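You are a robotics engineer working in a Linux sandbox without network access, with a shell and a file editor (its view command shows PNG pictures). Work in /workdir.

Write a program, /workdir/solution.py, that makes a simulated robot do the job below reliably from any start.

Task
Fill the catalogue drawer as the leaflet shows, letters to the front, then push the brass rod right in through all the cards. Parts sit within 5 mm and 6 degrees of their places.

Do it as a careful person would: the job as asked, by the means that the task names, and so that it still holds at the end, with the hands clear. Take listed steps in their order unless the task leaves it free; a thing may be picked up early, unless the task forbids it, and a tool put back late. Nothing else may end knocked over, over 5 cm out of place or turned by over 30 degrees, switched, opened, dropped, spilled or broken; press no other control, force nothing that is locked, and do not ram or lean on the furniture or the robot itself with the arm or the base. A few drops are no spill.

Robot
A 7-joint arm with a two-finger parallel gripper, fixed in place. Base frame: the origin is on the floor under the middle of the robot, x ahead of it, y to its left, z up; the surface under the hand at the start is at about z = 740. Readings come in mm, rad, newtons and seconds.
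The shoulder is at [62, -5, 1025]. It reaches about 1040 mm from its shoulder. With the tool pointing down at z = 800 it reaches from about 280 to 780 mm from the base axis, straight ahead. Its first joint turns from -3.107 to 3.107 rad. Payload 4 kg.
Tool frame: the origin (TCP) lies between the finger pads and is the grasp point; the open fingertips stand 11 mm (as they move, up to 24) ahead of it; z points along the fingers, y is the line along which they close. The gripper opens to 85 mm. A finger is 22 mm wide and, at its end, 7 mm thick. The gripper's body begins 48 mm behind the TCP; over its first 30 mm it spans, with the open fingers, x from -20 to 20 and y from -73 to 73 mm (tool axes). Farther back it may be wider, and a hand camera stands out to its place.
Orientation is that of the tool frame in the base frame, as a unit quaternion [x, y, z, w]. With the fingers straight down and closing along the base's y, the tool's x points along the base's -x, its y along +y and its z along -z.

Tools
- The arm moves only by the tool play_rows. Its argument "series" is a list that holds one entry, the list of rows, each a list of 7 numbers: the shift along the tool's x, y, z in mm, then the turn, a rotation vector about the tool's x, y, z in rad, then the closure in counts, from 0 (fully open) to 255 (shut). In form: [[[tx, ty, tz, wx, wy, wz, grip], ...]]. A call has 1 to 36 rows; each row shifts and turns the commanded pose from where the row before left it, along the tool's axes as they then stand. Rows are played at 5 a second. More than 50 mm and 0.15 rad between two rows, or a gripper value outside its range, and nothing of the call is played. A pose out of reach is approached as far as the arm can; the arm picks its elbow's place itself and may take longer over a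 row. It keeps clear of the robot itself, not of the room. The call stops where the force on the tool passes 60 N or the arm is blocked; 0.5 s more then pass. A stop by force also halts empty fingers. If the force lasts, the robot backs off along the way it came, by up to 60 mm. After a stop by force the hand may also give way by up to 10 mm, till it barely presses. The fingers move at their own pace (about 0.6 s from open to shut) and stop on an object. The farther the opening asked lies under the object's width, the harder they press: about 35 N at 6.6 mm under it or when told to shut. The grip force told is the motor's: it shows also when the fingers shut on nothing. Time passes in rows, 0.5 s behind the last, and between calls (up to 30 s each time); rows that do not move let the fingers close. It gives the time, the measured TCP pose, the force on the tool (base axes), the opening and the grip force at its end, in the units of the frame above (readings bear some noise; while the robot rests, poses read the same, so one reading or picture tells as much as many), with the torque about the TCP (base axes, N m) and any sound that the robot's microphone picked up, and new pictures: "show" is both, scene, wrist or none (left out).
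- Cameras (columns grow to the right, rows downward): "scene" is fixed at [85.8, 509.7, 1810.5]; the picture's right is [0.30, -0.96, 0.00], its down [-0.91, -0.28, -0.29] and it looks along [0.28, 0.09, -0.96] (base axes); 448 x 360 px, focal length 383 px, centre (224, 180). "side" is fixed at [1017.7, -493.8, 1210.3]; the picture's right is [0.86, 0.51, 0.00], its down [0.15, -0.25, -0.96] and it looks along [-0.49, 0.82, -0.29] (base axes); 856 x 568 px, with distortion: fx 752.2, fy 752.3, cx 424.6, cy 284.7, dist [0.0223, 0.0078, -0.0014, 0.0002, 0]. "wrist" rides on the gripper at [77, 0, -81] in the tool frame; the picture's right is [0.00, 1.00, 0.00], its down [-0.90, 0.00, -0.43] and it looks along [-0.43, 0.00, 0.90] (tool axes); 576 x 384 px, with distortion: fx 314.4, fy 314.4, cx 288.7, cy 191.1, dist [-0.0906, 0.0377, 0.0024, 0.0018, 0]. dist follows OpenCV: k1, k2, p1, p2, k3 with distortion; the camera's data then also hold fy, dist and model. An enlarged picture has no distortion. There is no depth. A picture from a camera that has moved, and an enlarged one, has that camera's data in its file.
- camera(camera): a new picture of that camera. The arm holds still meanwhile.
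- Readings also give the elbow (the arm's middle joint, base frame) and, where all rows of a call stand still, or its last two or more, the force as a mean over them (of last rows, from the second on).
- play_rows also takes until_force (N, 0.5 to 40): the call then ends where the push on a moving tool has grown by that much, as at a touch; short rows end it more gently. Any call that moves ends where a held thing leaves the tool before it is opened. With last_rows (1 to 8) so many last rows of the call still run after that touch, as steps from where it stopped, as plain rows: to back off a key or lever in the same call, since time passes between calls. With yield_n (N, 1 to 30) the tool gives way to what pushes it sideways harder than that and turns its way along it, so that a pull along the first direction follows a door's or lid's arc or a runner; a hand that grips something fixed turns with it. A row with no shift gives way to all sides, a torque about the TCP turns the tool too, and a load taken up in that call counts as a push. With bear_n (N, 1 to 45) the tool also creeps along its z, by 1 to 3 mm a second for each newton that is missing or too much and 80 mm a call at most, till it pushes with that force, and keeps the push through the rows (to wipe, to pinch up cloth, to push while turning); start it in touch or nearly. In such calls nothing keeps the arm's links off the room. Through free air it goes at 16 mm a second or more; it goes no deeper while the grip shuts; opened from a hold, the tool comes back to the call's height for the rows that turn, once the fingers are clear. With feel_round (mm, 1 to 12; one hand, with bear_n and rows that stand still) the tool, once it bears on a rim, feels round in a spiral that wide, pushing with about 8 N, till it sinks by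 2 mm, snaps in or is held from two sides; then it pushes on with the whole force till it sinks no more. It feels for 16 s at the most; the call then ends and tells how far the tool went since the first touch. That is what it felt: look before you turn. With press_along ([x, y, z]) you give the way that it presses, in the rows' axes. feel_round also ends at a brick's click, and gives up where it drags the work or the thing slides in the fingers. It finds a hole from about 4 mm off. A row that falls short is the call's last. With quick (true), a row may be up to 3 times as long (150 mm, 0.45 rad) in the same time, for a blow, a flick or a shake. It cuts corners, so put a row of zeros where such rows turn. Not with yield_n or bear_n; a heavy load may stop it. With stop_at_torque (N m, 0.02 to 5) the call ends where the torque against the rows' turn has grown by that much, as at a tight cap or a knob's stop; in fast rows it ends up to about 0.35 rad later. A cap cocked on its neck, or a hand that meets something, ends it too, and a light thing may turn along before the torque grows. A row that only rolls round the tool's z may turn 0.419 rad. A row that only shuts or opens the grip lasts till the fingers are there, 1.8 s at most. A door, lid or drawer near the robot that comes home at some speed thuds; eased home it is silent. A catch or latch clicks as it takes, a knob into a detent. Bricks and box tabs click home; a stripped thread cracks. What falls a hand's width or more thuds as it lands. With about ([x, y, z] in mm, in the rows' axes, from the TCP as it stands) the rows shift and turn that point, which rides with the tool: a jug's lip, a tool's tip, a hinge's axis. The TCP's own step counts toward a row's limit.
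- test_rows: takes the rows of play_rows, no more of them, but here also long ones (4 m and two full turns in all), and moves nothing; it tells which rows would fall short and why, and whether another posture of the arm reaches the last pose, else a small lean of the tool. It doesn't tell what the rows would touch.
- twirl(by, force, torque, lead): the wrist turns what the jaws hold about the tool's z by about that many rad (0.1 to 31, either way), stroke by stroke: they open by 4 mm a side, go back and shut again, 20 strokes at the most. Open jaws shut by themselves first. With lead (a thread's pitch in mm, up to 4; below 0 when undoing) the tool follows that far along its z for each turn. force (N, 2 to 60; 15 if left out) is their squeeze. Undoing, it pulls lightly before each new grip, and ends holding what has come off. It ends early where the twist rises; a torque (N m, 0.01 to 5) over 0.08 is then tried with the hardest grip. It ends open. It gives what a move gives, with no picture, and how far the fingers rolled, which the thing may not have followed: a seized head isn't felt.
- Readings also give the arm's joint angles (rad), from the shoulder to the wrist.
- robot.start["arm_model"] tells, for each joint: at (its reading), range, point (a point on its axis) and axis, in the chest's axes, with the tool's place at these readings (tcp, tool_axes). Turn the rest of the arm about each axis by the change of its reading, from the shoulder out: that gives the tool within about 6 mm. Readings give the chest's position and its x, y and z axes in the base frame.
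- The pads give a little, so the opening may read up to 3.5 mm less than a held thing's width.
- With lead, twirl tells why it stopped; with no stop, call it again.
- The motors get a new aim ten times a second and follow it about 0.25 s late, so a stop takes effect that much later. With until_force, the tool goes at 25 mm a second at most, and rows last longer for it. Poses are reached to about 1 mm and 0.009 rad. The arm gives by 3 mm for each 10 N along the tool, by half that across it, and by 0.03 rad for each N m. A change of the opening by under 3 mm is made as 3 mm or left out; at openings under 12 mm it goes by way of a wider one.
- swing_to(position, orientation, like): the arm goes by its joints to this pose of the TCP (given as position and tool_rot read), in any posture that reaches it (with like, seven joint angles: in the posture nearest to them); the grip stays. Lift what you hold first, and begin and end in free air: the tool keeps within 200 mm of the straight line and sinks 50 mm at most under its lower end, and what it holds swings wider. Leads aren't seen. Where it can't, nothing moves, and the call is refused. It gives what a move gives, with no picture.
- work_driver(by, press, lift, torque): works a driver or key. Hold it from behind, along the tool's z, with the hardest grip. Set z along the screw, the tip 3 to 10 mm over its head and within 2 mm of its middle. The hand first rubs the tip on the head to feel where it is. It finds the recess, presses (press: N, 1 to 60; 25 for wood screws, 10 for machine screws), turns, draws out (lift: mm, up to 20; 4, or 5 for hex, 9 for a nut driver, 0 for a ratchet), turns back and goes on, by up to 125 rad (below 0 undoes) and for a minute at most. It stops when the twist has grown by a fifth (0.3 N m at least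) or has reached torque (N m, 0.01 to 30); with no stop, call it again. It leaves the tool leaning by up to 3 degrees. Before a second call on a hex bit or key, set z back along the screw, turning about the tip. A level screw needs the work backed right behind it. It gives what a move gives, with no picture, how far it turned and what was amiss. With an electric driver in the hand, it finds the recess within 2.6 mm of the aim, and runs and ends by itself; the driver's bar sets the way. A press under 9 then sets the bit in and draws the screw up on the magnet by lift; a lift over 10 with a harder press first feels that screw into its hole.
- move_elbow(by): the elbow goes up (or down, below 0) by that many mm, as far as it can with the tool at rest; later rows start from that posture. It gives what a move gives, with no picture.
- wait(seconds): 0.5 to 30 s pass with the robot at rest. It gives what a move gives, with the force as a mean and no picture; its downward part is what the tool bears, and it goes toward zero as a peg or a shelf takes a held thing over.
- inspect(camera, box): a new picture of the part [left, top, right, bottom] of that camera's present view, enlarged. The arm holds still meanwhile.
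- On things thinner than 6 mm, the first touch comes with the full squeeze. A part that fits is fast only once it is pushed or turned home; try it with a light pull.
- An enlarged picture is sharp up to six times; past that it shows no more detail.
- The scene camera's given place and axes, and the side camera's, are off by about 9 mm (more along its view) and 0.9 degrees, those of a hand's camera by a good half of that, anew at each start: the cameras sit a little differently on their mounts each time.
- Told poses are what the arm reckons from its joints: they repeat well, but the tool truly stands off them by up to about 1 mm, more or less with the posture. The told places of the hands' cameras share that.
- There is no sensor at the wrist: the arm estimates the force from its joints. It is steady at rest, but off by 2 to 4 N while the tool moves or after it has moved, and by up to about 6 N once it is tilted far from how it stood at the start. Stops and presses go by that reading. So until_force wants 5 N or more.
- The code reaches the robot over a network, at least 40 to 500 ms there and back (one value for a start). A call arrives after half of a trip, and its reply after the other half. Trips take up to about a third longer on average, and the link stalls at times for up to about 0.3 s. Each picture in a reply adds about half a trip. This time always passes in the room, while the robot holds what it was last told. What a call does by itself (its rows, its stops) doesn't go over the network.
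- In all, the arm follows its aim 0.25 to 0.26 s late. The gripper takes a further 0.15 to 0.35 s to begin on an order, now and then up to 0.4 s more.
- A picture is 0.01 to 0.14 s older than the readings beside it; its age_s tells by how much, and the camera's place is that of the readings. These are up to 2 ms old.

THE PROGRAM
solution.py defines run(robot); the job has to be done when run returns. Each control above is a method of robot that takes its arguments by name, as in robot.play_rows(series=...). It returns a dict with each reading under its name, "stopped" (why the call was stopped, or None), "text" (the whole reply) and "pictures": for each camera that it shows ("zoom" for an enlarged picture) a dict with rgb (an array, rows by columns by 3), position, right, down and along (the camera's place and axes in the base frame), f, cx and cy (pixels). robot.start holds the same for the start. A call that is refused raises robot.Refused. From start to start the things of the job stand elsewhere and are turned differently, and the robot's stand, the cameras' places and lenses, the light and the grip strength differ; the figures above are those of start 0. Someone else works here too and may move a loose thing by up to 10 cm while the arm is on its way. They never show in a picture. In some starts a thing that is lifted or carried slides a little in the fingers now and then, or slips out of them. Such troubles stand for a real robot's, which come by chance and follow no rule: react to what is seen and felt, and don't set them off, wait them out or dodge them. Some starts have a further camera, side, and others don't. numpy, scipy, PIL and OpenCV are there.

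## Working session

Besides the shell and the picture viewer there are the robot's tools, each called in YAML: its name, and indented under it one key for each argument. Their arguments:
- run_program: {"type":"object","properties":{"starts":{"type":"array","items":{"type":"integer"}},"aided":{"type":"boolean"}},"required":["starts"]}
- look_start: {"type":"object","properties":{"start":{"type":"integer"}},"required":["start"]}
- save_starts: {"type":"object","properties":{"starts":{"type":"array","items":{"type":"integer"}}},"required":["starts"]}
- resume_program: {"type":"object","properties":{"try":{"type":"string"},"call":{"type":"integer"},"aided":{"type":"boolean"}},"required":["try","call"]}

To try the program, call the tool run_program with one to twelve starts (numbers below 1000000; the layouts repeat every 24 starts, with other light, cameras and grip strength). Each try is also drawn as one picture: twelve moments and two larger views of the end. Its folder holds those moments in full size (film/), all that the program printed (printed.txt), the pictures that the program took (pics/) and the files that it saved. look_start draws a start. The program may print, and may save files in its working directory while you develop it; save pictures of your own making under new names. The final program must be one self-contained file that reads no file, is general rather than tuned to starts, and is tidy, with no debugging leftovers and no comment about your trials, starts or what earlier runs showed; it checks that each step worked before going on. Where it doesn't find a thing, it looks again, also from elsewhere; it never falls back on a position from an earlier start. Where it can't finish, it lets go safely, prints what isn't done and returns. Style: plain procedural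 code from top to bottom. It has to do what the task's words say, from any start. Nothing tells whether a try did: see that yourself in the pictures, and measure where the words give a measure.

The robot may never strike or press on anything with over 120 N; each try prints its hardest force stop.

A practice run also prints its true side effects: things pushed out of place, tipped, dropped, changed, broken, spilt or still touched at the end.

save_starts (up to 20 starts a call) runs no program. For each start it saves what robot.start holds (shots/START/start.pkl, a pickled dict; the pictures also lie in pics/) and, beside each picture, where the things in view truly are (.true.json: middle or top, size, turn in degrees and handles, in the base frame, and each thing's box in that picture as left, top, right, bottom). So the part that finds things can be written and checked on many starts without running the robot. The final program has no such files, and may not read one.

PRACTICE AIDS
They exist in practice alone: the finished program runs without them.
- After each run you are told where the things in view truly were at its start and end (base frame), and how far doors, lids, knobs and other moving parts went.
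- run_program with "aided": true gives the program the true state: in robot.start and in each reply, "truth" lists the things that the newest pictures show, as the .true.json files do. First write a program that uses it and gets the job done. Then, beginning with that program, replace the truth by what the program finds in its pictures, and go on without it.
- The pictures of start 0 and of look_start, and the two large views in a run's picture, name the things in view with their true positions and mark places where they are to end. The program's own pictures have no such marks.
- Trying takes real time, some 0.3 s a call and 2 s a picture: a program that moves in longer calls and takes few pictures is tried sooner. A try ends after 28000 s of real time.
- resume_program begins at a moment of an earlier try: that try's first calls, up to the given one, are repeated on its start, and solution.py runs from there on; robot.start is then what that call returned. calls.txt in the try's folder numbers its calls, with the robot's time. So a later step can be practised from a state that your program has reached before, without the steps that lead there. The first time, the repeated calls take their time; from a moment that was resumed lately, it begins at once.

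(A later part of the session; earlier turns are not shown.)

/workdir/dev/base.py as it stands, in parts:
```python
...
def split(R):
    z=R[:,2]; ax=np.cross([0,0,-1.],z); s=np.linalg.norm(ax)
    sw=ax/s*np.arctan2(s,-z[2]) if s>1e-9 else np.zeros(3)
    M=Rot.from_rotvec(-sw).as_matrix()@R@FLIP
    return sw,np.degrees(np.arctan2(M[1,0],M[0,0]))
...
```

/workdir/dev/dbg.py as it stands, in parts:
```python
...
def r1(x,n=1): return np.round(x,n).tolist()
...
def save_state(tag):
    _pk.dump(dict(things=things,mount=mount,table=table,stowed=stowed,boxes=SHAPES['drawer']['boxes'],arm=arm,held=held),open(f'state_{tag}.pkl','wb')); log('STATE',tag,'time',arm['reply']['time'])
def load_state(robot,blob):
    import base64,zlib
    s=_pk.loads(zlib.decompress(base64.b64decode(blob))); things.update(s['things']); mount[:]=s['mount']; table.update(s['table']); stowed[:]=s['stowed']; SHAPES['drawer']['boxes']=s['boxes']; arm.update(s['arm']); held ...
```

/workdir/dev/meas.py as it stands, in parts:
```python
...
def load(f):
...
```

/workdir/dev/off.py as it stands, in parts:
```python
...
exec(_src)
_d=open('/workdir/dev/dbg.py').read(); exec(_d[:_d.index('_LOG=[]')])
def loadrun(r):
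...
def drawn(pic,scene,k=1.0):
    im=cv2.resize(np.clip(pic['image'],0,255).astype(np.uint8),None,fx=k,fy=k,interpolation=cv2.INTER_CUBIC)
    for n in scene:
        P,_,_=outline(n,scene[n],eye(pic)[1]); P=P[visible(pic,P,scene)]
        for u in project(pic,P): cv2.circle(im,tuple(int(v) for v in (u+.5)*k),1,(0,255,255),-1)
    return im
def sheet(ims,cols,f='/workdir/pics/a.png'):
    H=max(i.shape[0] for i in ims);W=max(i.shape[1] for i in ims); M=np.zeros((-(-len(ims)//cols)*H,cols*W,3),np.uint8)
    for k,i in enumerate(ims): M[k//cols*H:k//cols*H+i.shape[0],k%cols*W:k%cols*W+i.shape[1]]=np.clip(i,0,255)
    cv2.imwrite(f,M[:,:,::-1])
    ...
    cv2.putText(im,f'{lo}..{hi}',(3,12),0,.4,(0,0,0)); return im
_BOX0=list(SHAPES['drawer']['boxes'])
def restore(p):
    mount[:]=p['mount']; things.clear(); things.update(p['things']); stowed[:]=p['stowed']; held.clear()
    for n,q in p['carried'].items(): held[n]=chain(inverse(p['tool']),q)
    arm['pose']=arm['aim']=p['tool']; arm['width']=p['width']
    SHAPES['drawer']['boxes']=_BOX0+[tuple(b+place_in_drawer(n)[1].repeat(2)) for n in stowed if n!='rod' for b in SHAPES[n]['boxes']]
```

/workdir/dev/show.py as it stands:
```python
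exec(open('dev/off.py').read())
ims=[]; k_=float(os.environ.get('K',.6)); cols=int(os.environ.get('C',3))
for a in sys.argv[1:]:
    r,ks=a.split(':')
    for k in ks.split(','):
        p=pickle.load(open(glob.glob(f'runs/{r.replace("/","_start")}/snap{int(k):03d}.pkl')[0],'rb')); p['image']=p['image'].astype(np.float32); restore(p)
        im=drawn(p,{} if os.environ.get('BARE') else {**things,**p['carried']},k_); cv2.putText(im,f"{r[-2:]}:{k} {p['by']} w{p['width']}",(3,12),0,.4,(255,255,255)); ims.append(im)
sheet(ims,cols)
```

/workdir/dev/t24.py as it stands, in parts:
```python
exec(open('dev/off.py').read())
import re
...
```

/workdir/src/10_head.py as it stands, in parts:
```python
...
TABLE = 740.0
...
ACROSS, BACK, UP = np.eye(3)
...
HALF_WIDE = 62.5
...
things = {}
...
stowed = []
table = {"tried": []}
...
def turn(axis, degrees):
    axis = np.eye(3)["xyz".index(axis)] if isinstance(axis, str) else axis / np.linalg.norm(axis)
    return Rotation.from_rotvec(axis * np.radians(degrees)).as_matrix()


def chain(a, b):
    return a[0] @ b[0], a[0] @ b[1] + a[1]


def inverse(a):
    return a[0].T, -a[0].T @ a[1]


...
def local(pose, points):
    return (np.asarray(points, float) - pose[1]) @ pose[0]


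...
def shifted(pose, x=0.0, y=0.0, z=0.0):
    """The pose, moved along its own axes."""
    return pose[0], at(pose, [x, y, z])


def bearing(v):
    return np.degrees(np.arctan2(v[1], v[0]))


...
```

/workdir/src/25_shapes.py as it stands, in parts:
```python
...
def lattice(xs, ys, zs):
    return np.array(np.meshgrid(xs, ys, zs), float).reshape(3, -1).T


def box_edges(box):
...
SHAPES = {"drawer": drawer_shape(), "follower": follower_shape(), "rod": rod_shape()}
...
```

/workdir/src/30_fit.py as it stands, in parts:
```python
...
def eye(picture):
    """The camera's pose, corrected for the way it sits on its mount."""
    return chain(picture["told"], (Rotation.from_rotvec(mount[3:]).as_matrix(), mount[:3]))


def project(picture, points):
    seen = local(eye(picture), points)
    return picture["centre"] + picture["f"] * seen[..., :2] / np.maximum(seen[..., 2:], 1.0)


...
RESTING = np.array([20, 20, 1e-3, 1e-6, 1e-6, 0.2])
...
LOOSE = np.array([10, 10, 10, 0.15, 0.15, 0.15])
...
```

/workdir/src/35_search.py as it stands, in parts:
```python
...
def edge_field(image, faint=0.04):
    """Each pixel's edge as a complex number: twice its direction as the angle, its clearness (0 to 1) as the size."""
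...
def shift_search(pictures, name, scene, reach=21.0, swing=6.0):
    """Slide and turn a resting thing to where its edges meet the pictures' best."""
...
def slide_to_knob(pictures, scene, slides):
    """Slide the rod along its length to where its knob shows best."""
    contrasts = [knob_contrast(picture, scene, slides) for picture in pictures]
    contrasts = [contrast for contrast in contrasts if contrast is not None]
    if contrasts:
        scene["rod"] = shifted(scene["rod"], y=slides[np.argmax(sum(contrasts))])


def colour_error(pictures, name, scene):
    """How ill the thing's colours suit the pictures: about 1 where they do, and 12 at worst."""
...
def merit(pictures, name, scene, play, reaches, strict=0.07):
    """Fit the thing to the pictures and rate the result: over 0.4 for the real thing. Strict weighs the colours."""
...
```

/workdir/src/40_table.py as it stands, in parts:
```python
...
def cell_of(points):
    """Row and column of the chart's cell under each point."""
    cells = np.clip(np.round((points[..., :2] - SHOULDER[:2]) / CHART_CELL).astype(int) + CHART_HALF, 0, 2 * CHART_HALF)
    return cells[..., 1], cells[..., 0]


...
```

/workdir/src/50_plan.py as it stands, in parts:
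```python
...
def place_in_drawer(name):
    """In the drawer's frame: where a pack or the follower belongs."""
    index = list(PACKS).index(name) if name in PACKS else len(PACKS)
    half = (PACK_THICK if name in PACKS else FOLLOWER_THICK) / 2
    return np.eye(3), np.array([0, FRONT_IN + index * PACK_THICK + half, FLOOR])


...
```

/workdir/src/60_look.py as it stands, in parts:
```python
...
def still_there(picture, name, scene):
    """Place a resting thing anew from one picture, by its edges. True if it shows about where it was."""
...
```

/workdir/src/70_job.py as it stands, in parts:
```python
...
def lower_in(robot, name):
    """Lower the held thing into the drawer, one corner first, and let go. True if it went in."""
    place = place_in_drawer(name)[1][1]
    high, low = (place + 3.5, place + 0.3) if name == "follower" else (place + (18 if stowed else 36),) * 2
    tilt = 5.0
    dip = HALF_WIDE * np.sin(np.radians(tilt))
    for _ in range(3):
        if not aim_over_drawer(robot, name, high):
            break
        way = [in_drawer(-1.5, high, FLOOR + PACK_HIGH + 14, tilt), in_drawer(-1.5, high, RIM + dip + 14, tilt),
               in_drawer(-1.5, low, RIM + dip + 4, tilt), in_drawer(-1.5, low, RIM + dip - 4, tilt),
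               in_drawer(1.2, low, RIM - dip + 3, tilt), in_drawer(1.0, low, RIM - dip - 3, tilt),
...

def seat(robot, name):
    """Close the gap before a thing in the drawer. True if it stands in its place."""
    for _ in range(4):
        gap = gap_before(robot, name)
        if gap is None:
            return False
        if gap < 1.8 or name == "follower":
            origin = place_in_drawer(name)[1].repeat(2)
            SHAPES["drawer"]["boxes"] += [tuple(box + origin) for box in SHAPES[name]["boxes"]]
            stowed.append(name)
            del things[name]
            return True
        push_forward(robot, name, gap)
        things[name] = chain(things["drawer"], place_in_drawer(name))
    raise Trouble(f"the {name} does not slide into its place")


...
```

View /workdir/pics/a.png

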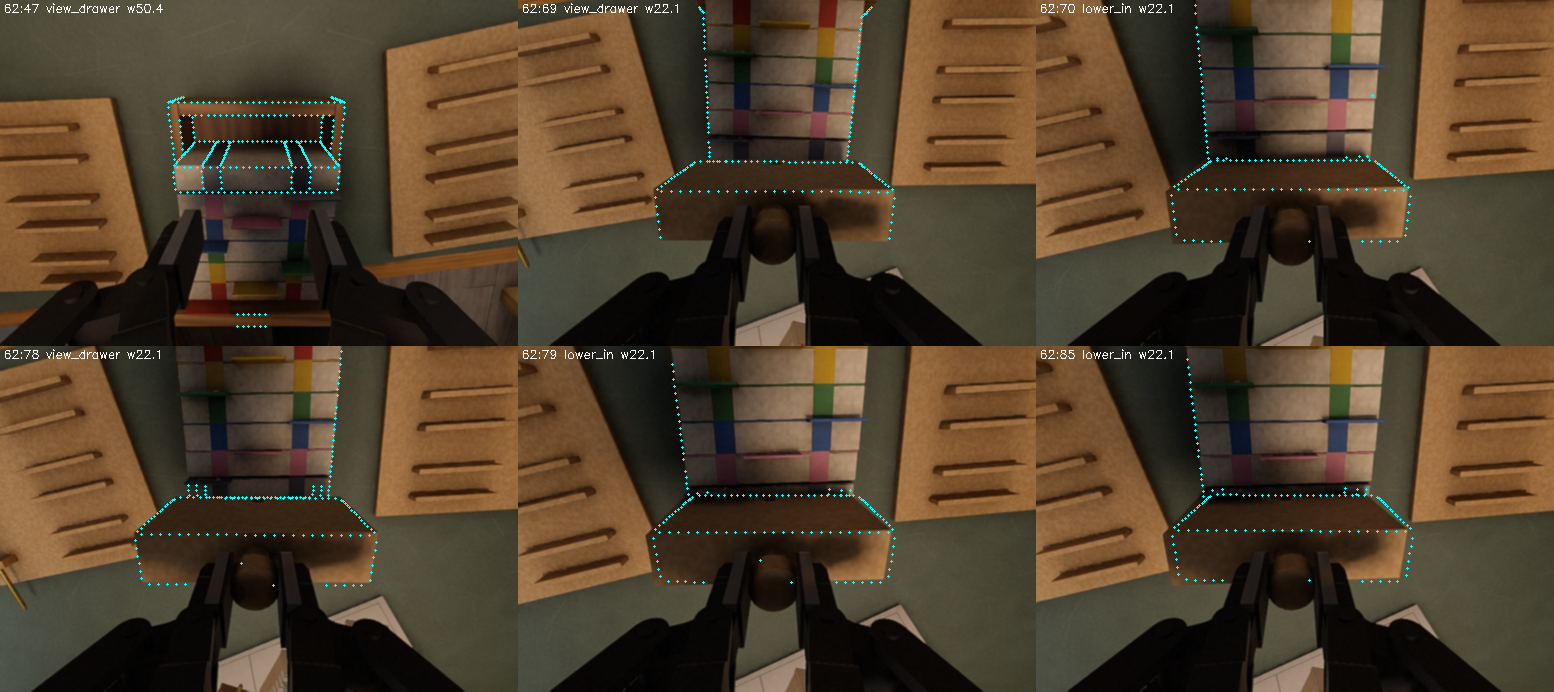

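```bash
cd /workdir
cat > /tmp/e.py <<'E'
from dev.sub import *
sub('src/70_job.py','''            origin = place_in_drawer(name)[1].repeat(2)
            SHAPES["drawer"]["boxes"] += [tuple(box + origin) for box in SHAPES[name]["boxes"]]
            stowed.append(name)
''','''            join_drawer(name, gap)
''')
sub('src/70_job.py','''def seat(robot, name):''','''def join_drawer(name, gap):
    """Count a stowed thing as part of the drawer's shape from now on."""
    origin, boxes = place_in_drawer(name)[1], SHAPES[name]["boxes"]
    _, _, _, back, _, top = boxes[0]
    SHAPES["drawer"]["boxes"] += [tuple(box + origin.repeat(2)) for box in boxes]
    SHAPES["drawer"]["edges"].append([origin + [x, back + gap, top] for x in (-HALF_WIDE, HALF_WIDE)])
    stowed.append(name)


def seat(robot, name):''')
sub('src/70_job.py','(place + 3.5, place + 0.3)','(place + 8, place + 0.3)')
sub('dev/off.py','''    SHAPES['drawer']['boxes']=_BOX0+[tuple(b+place_in_drawer(n)[1].repeat(2)) for n in stowed if n!='rod' for b in SHAPES[n]['boxes']]''','''    SHAPES['drawer']['boxes']=list(_BOX0); SHAPES['drawer']['edges']=list(_EDGE0); stowed.clear()
    for n in p['stowed']:
        if n!='rod': join_drawer(n,0.7)''')
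sub('dev/off.py',"_BOX0=list(SHAPES['drawer']['boxes'])","_BOX0=list(SHAPES['drawer']['boxes']); _EDGE0=list(SHAPES['drawer']['edges'])")
sub('dev/dbg.py',"boxes=SHAPES['drawer']['boxes'],","boxes=SHAPES['drawer']['boxes'],edges=SHAPES['drawer']['edges'],")
sub('dev/dbg.py',"SHAPES['drawer']['boxes']=s['boxes'];","SHAPES['drawer']['boxes']=s['boxes']; SHAPES['drawer']['edges']=s.get('edges',SHAPES['drawer']['edges']);")
E
python /tmp/e.py 2>&1 || PYTHONPATH=. python /tmp/e.py
cat > dev/t25.py <<'E'
exec(open('dev/off.py').read())
def log(*a): pass
from multiprocessing import Pool
def job(f):
    p=pickle.load(open(f,'rb'))
    if p['by']!='view_drawer' or not p['stowed']: return
    p['image']=p['image'].astype(np.float32); out=[]
    for new in (0,1):
        restore(p)
        if not new: SHAPES['drawer']['edges']=list(_EDGE0)
        d0=things['drawer']; trials=[dict(things),dict(things)]; shift_search([p],'drawer',trials[1])
        w=[merit([p],'drawer',t,RESTING,(3,2,1.5,1,1),0) for t in trials]; d=trials[int(w[1]>w[0]+.03)]['drawer']
        R,s=chain(inverse(d0),d); out+=[max(w),s[0],s[1],bearing(R[:,0])]
    return f[-19:],len(p['stowed']),list(p['carried']),out
with Pool(8) as P: res=[r for r in P.map(job,sorted(glob.glob('runs/025_start*/snap*.pkl'))) if r]
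A=np.array([r[3] for r in res]); print(len(A)); np.set_printoptions(precision=2,suppress=True)
for n in range(1,8):
  for c in (0,1):
    m=np.array([r[1]==n and bool(r[2])==c for r in res])
    if m.any(): D=A[m,4:]-A[m,:4]; print(n,c,m.sum(),'worth',A[m,0].min().round(2),A[m,0].mean().round(2),'->',A[m,4].min().round(2),A[m,4].mean().round(2),'diff mean',D.mean(0)[1:],'max',np.abs(D).max(0)[1:])
for r in res:
    if abs(r[3][2]-r[3][6])>1.5 : print(r[0],r[1],r[2],np.array(r[3]))
E
nproc; time python dev/t25.py
```

```text
2
254
1 0 24 worth 0.73 0.78 -> 0.68 0.75 diff mean [0.   0.02 0.  ] max [0.02 0.15 0.04]
1 1 14 worth 0.71 0.84 -> 0.71 0.82 diff mean [-0.01 -0.03  0.01] max [0.03 0.07 0.04]
2 0 24 worth 0.73 0.8 -> 0.69 0.77 diff mean [ 0.01 -0.05  0.02] max [0.07 0.3  0.14]
2 1 12 worth 0.79 0.83 -> 0.71 0.78 diff mean [ 0.  0. -0.] max [0.02 0.09 0.02]
3 0 24 worth 0.71 0.79 -> 0.66 0.76 diff mean [0.02 0.01 0.02] max [0.12 0.3  0.14]
3 1 12 worth 0.77 0.83 -> 0.67 0.77 diff mean [ 0.02  0.07 -0.02] max [0.08 0.16 0.06]
4 0 24 worth 0.65 0.75 -> 0.65 0.72 diff mean [ 0.02 -0.01  0.02] max [0.2  0.31 0.21]
4 1 12 worth 0.74 0.79 -> 0.66 0.74 diff mean [-0.    0.09 -0.  ] max [0.23 0.15 0.14]
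5 0 23 worth 0.65 0.73 -> 0.57 0.66 diff mean [ 0.   -0.11  0.01] max [0.13 0.28 0.1 ]
5 1 11 worth 0.66 0.71 -> 0.62 0.68 diff mean [ 0.13 -0.06 -0.08] max [1.04 0.96 0.57]
6 0 8 worth 0.65 0.74 -> 0.65 0.71 diff mean [ 0.02 -0.07 -0.02] max [0.38 0.6  0.33]
6 1 41 worth 0.12 0.61 -> 0.48 0.64 diff mean [-0.16 -0.43  0.5 ] max [ 5.5  29.33  7.18]
7 0 17 worth 0.7 0.85 -> 0.68 0.82 diff mean [-0.07  0.03  0.09] max [0.18 0.27 0.25]
7 1 8 worth 0.61 0.78 -> 0.59 0.75 diff mean [-0.03 -0.05  0.03] max [0.23 0.29 0.16]
start56/snap055.pkl 6 ['follower'] [ 0.56 -1.02  5.06 -0.74  0.55 -0.77 -0.13 -0.23]
start56/snap057.pkl 6 ['follower'] [ 0.48  1.09  2.14  0.68  0.55  0.98 -5.59  0.5 ]
start59/snap058.pkl 6 ['follower'] [  0.12   8.52 -22.04   3.66   0.52   3.03   7.29  10.85]
start61/snap054.pkl 6 ['follower'] [ 0.66 -0.74  2.13 -0.81  0.69 -0.46  0.34 -0.29]
start61/snap055.pkl 6 ['follower'] [ 0.57  0.79 -8.89  1.29  0.82  0.47  5.24  1.22]
start62/snap069.pkl 6 ['follower'] [ 0.56 -0.83 -4.69 -1.05  0.7  -1.   -1.88 -0.26]
start62/snap071.pkl 6 ['follower'] [ 0.55  1.02 -3.25  0.2   0.68  0.78  2.35  0.66]
start62/snap073.pkl 6 ['follower'] [ 0.58 -0.4  -7.69 -0.36  0.56 -0.47  7.69  0.4 ]
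start62/snap078.pkl 6 ['follower'] [ 0.54 -0.09 -1.34  0.12  0.49 -0.14 -6.79 -0.02]
start62/snap080.pkl 6 ['follower'] [ 0.61 -0.09 -0.82 -0.1   0.54 -0.09 -7.25  0.05]
start62/snap084.pkl 6 ['follower'] [ 0.5   0.35 -1.39 -0.31  0.57  0.19 -6.21  0.87]
start62/snap086.pkl 6 ['follower'] [ 0.67 -0.19 -1.35  0.17  0.54 -0.07 -5.04  0.91]
start62/snap094.pkl 6 ['follower'] [ 0.57  0.4   0.21 -0.38  0.57  0.4  -1.7   0.37]
start62/snap099.pkl 6 ['follower'] [ 0.62 -0.17  0.17  0.24  0.64 -0.08 -4.46  0.58]
start62/snap103.pkl 6 ['follower'] [ 0.56  0.17  0.36  0.09  0.48  0.01 -1.42  0.52]
start62/snap114.pkl 6 ['follower'] [ 0.54 -0.08 -0.22 -0.22  0.66  0.05 -3.37  0.49]
start62/snap122.pkl 6 ['follower'] [ 0.57  0.15  0.93  0.2   0.67  0.12 -2.16  0.76]
start62/snap131.pkl 6 ['follower'] [ 0.38  0.24  1.8   0.52  0.5  -0.04 -5.1  -0.45]
start62/snap143.pkl 6 ['follower'] [ 0.62  0.22 11.66 -0.97  0.71 -0.38 -1.06  0.1 ]
start62/snap145.pkl 6 ['follower'] [  0.58  -0.61  -6.04  -0.83   0.7   -0.87 -13.02   1.05]
real	0m39.130s
user	1m0.785s
sys	0m11.311s
```

```bash
cd /workdir && grep "stands" runs/025_start62/log.txt | cut -c1-100; cat > /tmp/v.py <<'E'
exec(open('dev/off.py').read())
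ims=[]
for f in ['runs/025_start62/snap069.pkl','runs/025_start61/snap054.pkl']:
    p=pickle.load(open(f,'rb')); p['image']=p['image'].astype(np.float32); restore(p)
    ims.append(drawn(p,{**things,**p['carried']},2.2)[:480,330:960]*1.6)
    still_there(p,'drawer',things)
    ims.append(drawn(p,{**things,**p['carried']},2.2)[:480,330:960]*1.6)
sheet(ims,2)
E
python /tmp/v.py
```

```text
[16]   stands red True ([-1.1, 36.1, -0.0], [-0.0, -0.0, -0.4])
[17]   stands red True ([-0.8, 0.0, -0.0], [-0.0, -0.0, 0.1])
[22]   stands yellow True ([-0.9, 19.0, -0.0], [-0.0, 0.0, 0.1])
[23]   stands yellow True ([-0.8, -0.4, -0.0], [-0.0, -0.0, 0.2])
[28]   stands green True ([-1.3, 19.3, -0.0], [-0.0, -0.0, -0.1])
[29]   stands green True ([-1.1, -0.3, -0.0], [-0.0, -0.0, 0.0])
[34]   stands blue True ([-0.7, 18.2, -0.0], [-0.0, -0.0, -0.4])
[35]   stands blue True ([-0.8, -0.5, -0.0], [-0.0, -0.0, -0.1])
[40]   stands pink True ([0.2, 19.4, -0.0], [0.0, -0.0, -0.2])
[41]   stands pink True ([0.1, -0.2, -0.0], [-0.0, -0.0, -0.1])
[46]   stands grey True ([0.4, 19.0, -0.0], [-0.0, -0.0, -0.4])
[47]   stands grey True ([0.5, 1.6, -0.0], [-0.0, 0.0, -0.0])
[147]   stands follower True ([0.9, -0.3, -0.0], [-0.0, -0.0, -0.1])
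[0]   there drawer [0.51, 0.7] (0.76, 132, 12.0) ([-1.0, -1.9, 0.0], [0.0, 0.0, -0.3])
[0]   there drawer [0.69, 0.69] (0.77, 108, 12.0) ([-0.5, 0.3, -0.0], [0.0, -0.0, -0.3])
```

View /workdir/pics/a.png

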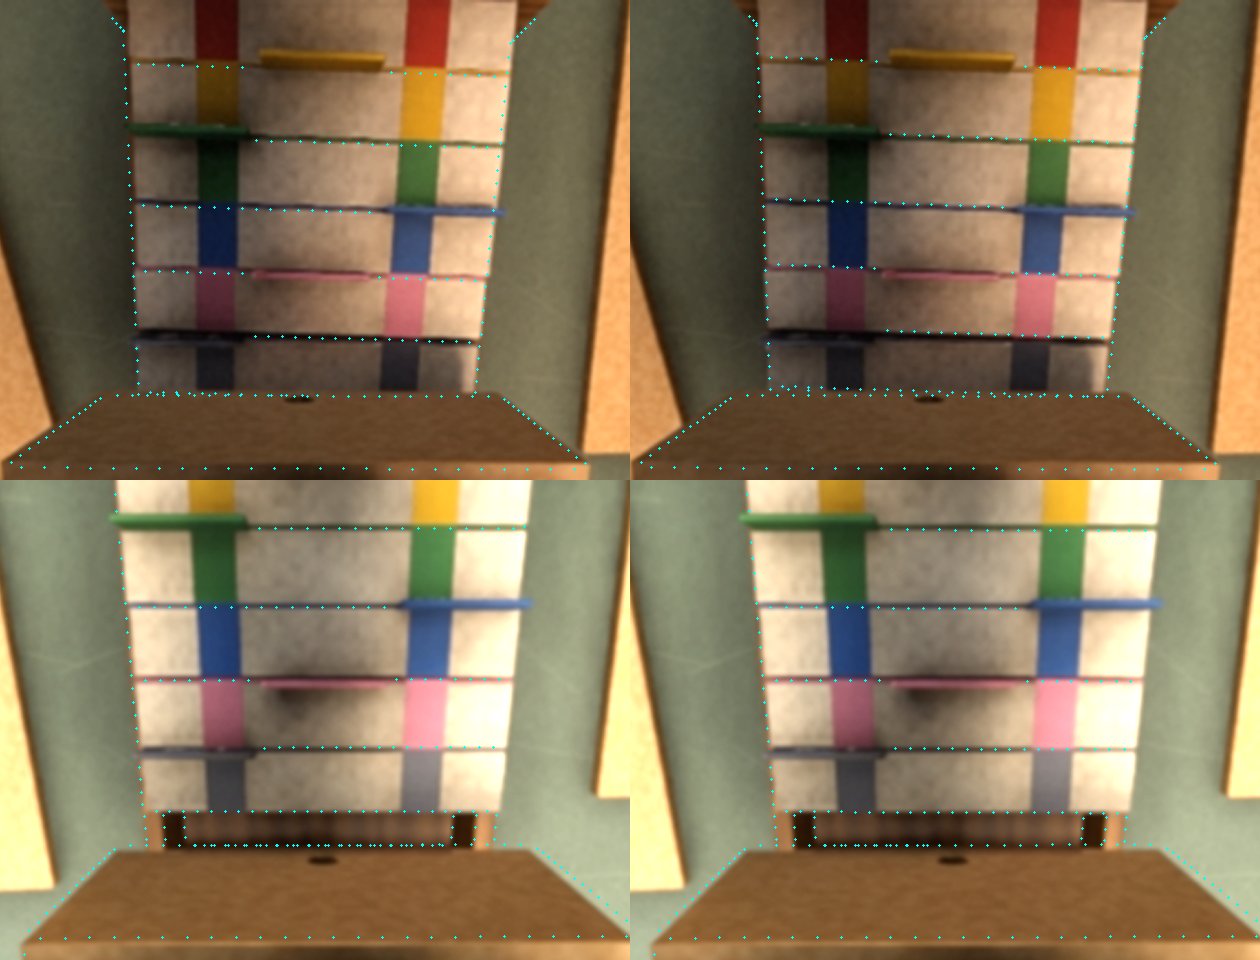

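```bash
cd /workdir && python -c "
import cv2; print(cv2.__version__); print(cv2.createLineSegmentDetector())"; K=0.9 C=3 BARE=1 python dev/show.py 025/52:44,45,46 025/61:60,61,62; grep -n "" runs/025_start61/log.txt | sed -n '108,135p' | cut -c1-170
```

```text
4.12.0
< cv2.LineSegmentDetector 0x7ffadbb58c10>
108:[48]   there follower [0.57, 0.57] (0.71, 48, 1.8) ([-0.7, 0.4, -0.0], [-0.0, -0.0, -0.3])
109:[49]   there follower [0.78, 0.78] (0.88, 92, 2.0) ([0.1, -0.3, -0.0], [-0.0, 0.0, 0.3])
110:[49]   took follower 21.4 ([-0.3, 0.2, 0.4], [0.0, 0.2, 0.1])
111:[50]   there drawer [0.84, 0.84] (0.94, 104, 0.6) ([-0.0, 0.2, -0.0], [0.0, -0.0, 0.1])
112:[50]   in hand follower 0.33 ([-8.3, 4.5, -0.2], [2.8, 5.0, 0.1])
113:[51]   in hand follower 0.5 ([1.1, -0.1, -2.4], [0.1, 0.0, 0.1])
114:[51]   set down follower [479.2, 570.9, 845.8] 492.7
115:[51]   grip follower cost 0.2 0.0 0.0 open 45.0 lean 5.0 rest None
116:[52]   there follower [0.81, 0.8] (0.89, 105, 0.4) ([0.2, -1.3, -0.0], [0.0, 0.0, 0.1])
117:[53]   there follower [0.79, 0.79] (0.88, 103, 0.2) ([0.1, 0.2, -0.0], [0.0, 0.0, -0.0])
118:[53]   took follower 22.1 ([-0.7, 0.2, -0.1], [-0.0, -0.0, 0.0])
119:[54]   there drawer [0.48, 0.69] (0.93, 34, 12.0) ([-0.7, 2.1, -0.0], [-0.0, -0.0, -0.8])
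120:[54]   in hand follower 0.73 ([0.9, 2.0, -0.7], [0.6, -0.1, -0.1])
121:[54]    move short stopped in row 4: the held thing left the tool; the commanded pose is now the measured one ([2.1, -5.2, -5.3], [0.3, 3.8, 173.8]) [-2.4, -1.6, -2.3
122:[55]   there drawer [0.31, 0.57] (0.69, 56, 12.0) ([0.8, -8.9, -0.0], [-0.0, 0.0, 1.3])
123:[55] ODD dropped follower [412.3, 523.0, 965.5] 537.3
124:[58]   near follower False [(0.34, [414.0, 524.0, 752.0], 132.0), (0.33, [414.0, 524.0, 752.0], -48.0), (0.1, [276.0, 552.0, 755.0], 43.0)]
125:[58]   near follower True [(0.34, [414.0, 524.0, 752.0], 132.0), (0.33, [414.0, 524.0, 752.0], -48.0), (0.12, [420.0, 560.0, 814.0], -122.0)]
126:[63]   wide follower False [(0.36, [120.0, 509.0, 752.0]), (0.35, [120.0, 509.0, 752.0]), (0.35, [144.0, 532.0, 767.0])]
127:[66]   near follower False [(0.29, [199.0, 588.0, 755.0], 133.0), (0.29, [177.0, 567.0, 755.0], 133.0), (0.26, [122.0, 516.0, 755.0], -47.0)]
128:[66]   near follower True [(0.26, [122.0, 516.0, 755.0], -47.0), (0.26, [122.0, 516.0, 755.0], 133.0), (0.25, [173.0, 563.0, 755.0], -47.0)]
129:[66]   wide follower True [(0.35, [144.0, 532.0, 767.0]), (0.35, [144.0, 532.0, 767.0]), (0.33, [195.0, 580.0, 767.0])]
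130:[69]   wide follower False [(0.48, [412.0, 526.0, 752.0]), (0.48, [412.0, 526.0, 752.0]), (0.42, [425.0, 512.0, 752.0])]
131:[72]   near follower False [(0.4, [413.0, 525.0, 752.0], 132.0), (0.4, [413.0, 525.0, 752.0], -48.0), (0.25, [424.0, 513.0, 752.0], -48.0)]
132:[72]   near follower True [(0.4, [413.0, 525.0, 752.0], 132.0), (0.4, [413.0, 525.0, 752.0], -48.0), (0.23, [199.0, 584.0, 767.0], 133.0)]
133:[72]   wide follower True [(0.48, [412.0, 526.0, 752.0]), (0.48, [412.0, 526.0, 752.0]), (0.42, [425.0, 512.0, 752.0])]
134:[75]   wide follower False [(0.41, [414.0, 524.0, 752.0]), (0.4, [414.0, 524.0, 752.0]), (0.37, [176.0, 567.0, 755.0])]
135:[78]   near follower False [(0.42, [413.0, 525.0, 752.0], -48.0), (0.41, [413.0, 525.0, 752.0], 132.0), (0.24, [199.0, 584.0, 767.0], -47.0)]
```

View /workdir/pics/a.png

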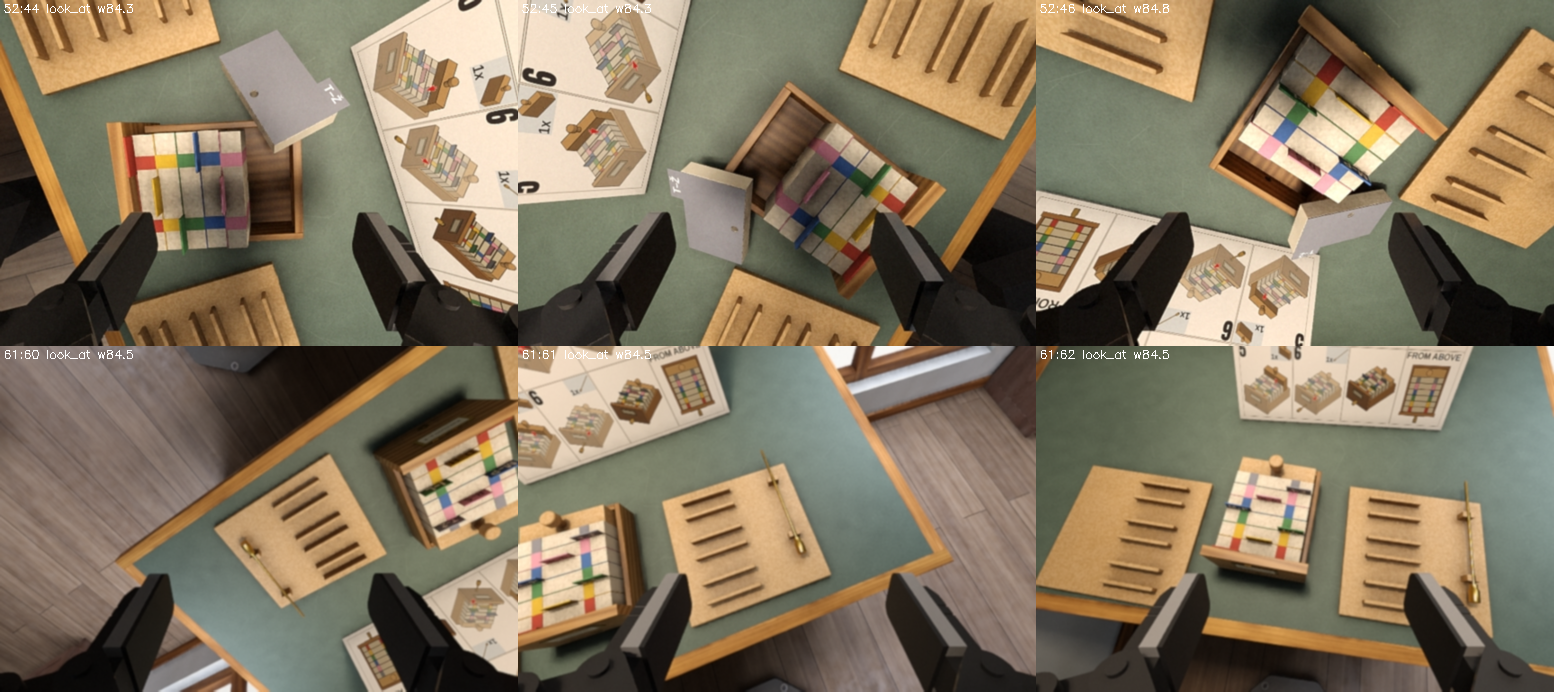

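```bash
cd /workdir && cat >> src/35_search.py <<'E'


def support(picture, starts, ends):
    """For many lines in space: how well the picture's edges follow each, from 0 to 1."""
    if "field" not in picture:
        picture["field"] = np.pad(edge_field(picture["image"]), 1)
    first, last, field = project(picture, starts), project(picture, ends), picture["field"]
    pixels = (first + np.multiply.outer(np.linspace(0.1, 0.9, 7), last - first) + 1.5).astype(int)
    found = field[np.clip(pixels[..., 1], 0, field.shape[0] - 1), np.clip(pixels[..., 0], 0, field.shape[1] - 1)]
    way = np.angle((last - first) @ [1, 1j])
    return np.maximum(-(found.mean(0) * np.exp(-2j * way)).real, 0)


def space_lines(pictures, scene, lowest):
    """Straight edges in space that all the pictures bear out and that belong to nothing known, the best first."""
    heights, found = TABLE + lattice(np.arange(0, 190, 3), np.arange(0, 190, 3), [0])[:, :2], []
    for picture in pictures:
        R, origin = eye(picture)
        for ends in cv2.createLineSegmentDetector().detect(np.uint8(picture["image"].mean(2)))[0].reshape(-1, 2, 2):
            if np.linalg.norm(ends[1] - ends[0]) < 20:
                continue
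            rays = np.column_stack([(ends - picture["centre"]) / picture["f"], [1, 1]]) @ R.T
            lines = origin + rays * ((heights - origin[2]) / rays[:, 2])[..., None]
            scores = sum(np.sqrt(support(other, lines[:, 0], lines[:, 1])) for other in pictures if other is not picture)
            line = lines[scores.argmax()]
            middle = line.mean(0)
            known = any((np.abs(local(pose, middle) - np.mean(box, 1)) < np.ptp(box, 1) / 2 + 3).all()
                        for name, pose in scene.items() for box in np.reshape(SHAPES[name]["boxes"], (-1, 3, 2)))
            if not known and middle[2] > lowest and table["relief"][cell_of(middle)] < TABLE + 45:
                found.append((scores.max() ** 2 * np.linalg.norm(line[1] - line[0]) ** 0.5, line))
    return [line for _, line in sorted(found, key=lambda item: -item[0])]


def axes_along(line):
    """Axes with y along the line and x level."""
    way = line[1] - line[0]
    return turn("z", bearing(way) - 90) @ turn("x", bearing([np.hypot(*way[:2]), way[2]]))


def box_on(pictures, line, size):
    """Of the boxes of this size that have the line on an edge, the one that suits the pictures best.

    Returns its score, its axes and its middle.
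    """
    frames = axes_along(line) @ Rotation.from_rotvec(np.outer(np.radians(np.arange(0, 360, 5)), BACK)).as_matrix()
    edges = np.array(box_edges(np.outer(size, [-0.5, 0.5]).ravel()))
    middles, weights = edges.mean(1), np.linalg.norm(edges[:, 1] - edges[:, 0], axis=1) ** 0.5
    best = 0, None, None
    for order in permutations(range(3)):
        spans, R = size[list(order)], frames[:, :, np.argsort(order)]
        R = R * np.linalg.det(R[0])
        for slide in np.arange(2, np.linalg.norm(line[1] - line[0]) - spans[1] - 6, -4):
            centres = line[0] + frames @ (spans / 2 + slide * BACK)
            ends = centres[:, None, None] + np.einsum("nij,ekj->neki", R, edges)
            scores = 0
            for picture in pictures:
                sight = np.einsum("ni,nij->nj", eye(picture)[1] - centres, R)
                facing = (middles * sight[:, None] > middles ** 2).any(2)
                scores += (support(picture, ends[:, :, 0], ends[:, :, 1]) * facing) @ weights
            scores *= ends[..., 2].min((1, 2)) > TABLE - 5
            if scores.max() > best[0]:
                best = scores.max(), R[scores.argmax()], centres[scores.argmax()]
    return best


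def tumbled(pictures, name, scene):
    """Poses, however tilted, that all the pictures bear out, as (merit, pose), the likeliest first."""
    starts, found = [], []
    if name == "rod":
        for line in space_lines(pictures, scene, TABLE)[:60]:
            for ends in (line, line[::-1]):
                trial = {**scene, name: (axes_along(ends), line.mean(0))}
                slide_to_knob(pictures, trial, np.arange(-110, 90))
                starts.append(trial[name])
    else:
        size = np.ptp(np.reshape(SHAPES[name]["boxes"][0], (3, 2)), 1)
        boxes = [box_on(pictures, line, size) for line in space_lines(pictures, scene, TABLE + 18)[:30]]
        for score, R, centre in sorted(boxes, key=lambda box: -box[0])[:8]:
            starts += [shifted((R * signs, centre), z=-size[2] / 2)
                       for signs in ([1, 1, 1], [1, -1, -1], [-1, 1, -1], [-1, -1, 1]) if score]
    for start in starts:
        trial = {**scene, name: start}
        if colour_error(pictures, name, trial) < 8:
            found.append((merit(pictures, name, trial, LOOSE, (4, 3, 2, 1.5, 1, 1)), trial[name]))
    return sorted(found, key=lambda item: -item[0])
E
sed -i 's/^import cv2$/from itertools import permutations\n\nimport cv2/' src/10_head.py
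cat > dev/t26.py <<'E'
exec(open('dev/off.py').read())
import time
ims=[]
for a in sys.argv[1:]:
    r,name,k0=a.split(':'); d='runs/'+r.replace('/','_start')
    table.update(pickle.load(open(d+'/state_red.pkl','rb'))['table'])
    ps=[pickle.load(open(f'{d}/snap{k:03d}.pkl','rb')) for k in range(int(k0),int(k0)+3)]
    for p in ps: p['image']=p['image'].astype(np.float32)
    restore(ps[0]); things.pop(name,None); t=time.time(); f=tumbled(ps,name,things)
    print(a,round(time.time()-t,1),[(r1(w,2),r1(q[1],0),r1(q[0][:,2],2)) for w,q in f[:5]])
    ims+=[drawn(p,{**things,name:f[0][1]} if f else things,.9) for p in ps]
sheet(ims,3)
E
python dev/t26.py 025/52:grey:44 025/61:follower:56
```

```text
025/52:grey:44 5.3 [(0.89, [396.0, 516.0, 792.0], [0.54, 0.82, -0.21]), (0.89, [396.0, 516.0, 792.0], [0.54, 0.82, -0.21]), (0.89, [396.0, 516.0, 792.0], [0.54, 0.82, -0.21]), (0.89, [396.0, 516.0, 792.0], [0.54, 0.82, -0.21]), (0.89, [396.0, 516.0, 792.0], [0.54, 0.82, -0.21])]
025/61:follower:56 4.3 [(0.57, [410.0, 522.0, 748.0], [0.05, 0.04, 1.0]), (0.57, [410.0, 522.0, 748.0], [0.05, 0.04, 1.0]), (0.57, [410.0, 522.0, 748.0], [0.05, 0.04, 1.0]), (0.57, [410.0, 522.0, 748.0], [0.05, 0.04, 1.0]), (0.49, [430.0, 539.0, 803.0], [-0.67, -0.61, -0.43])]
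```

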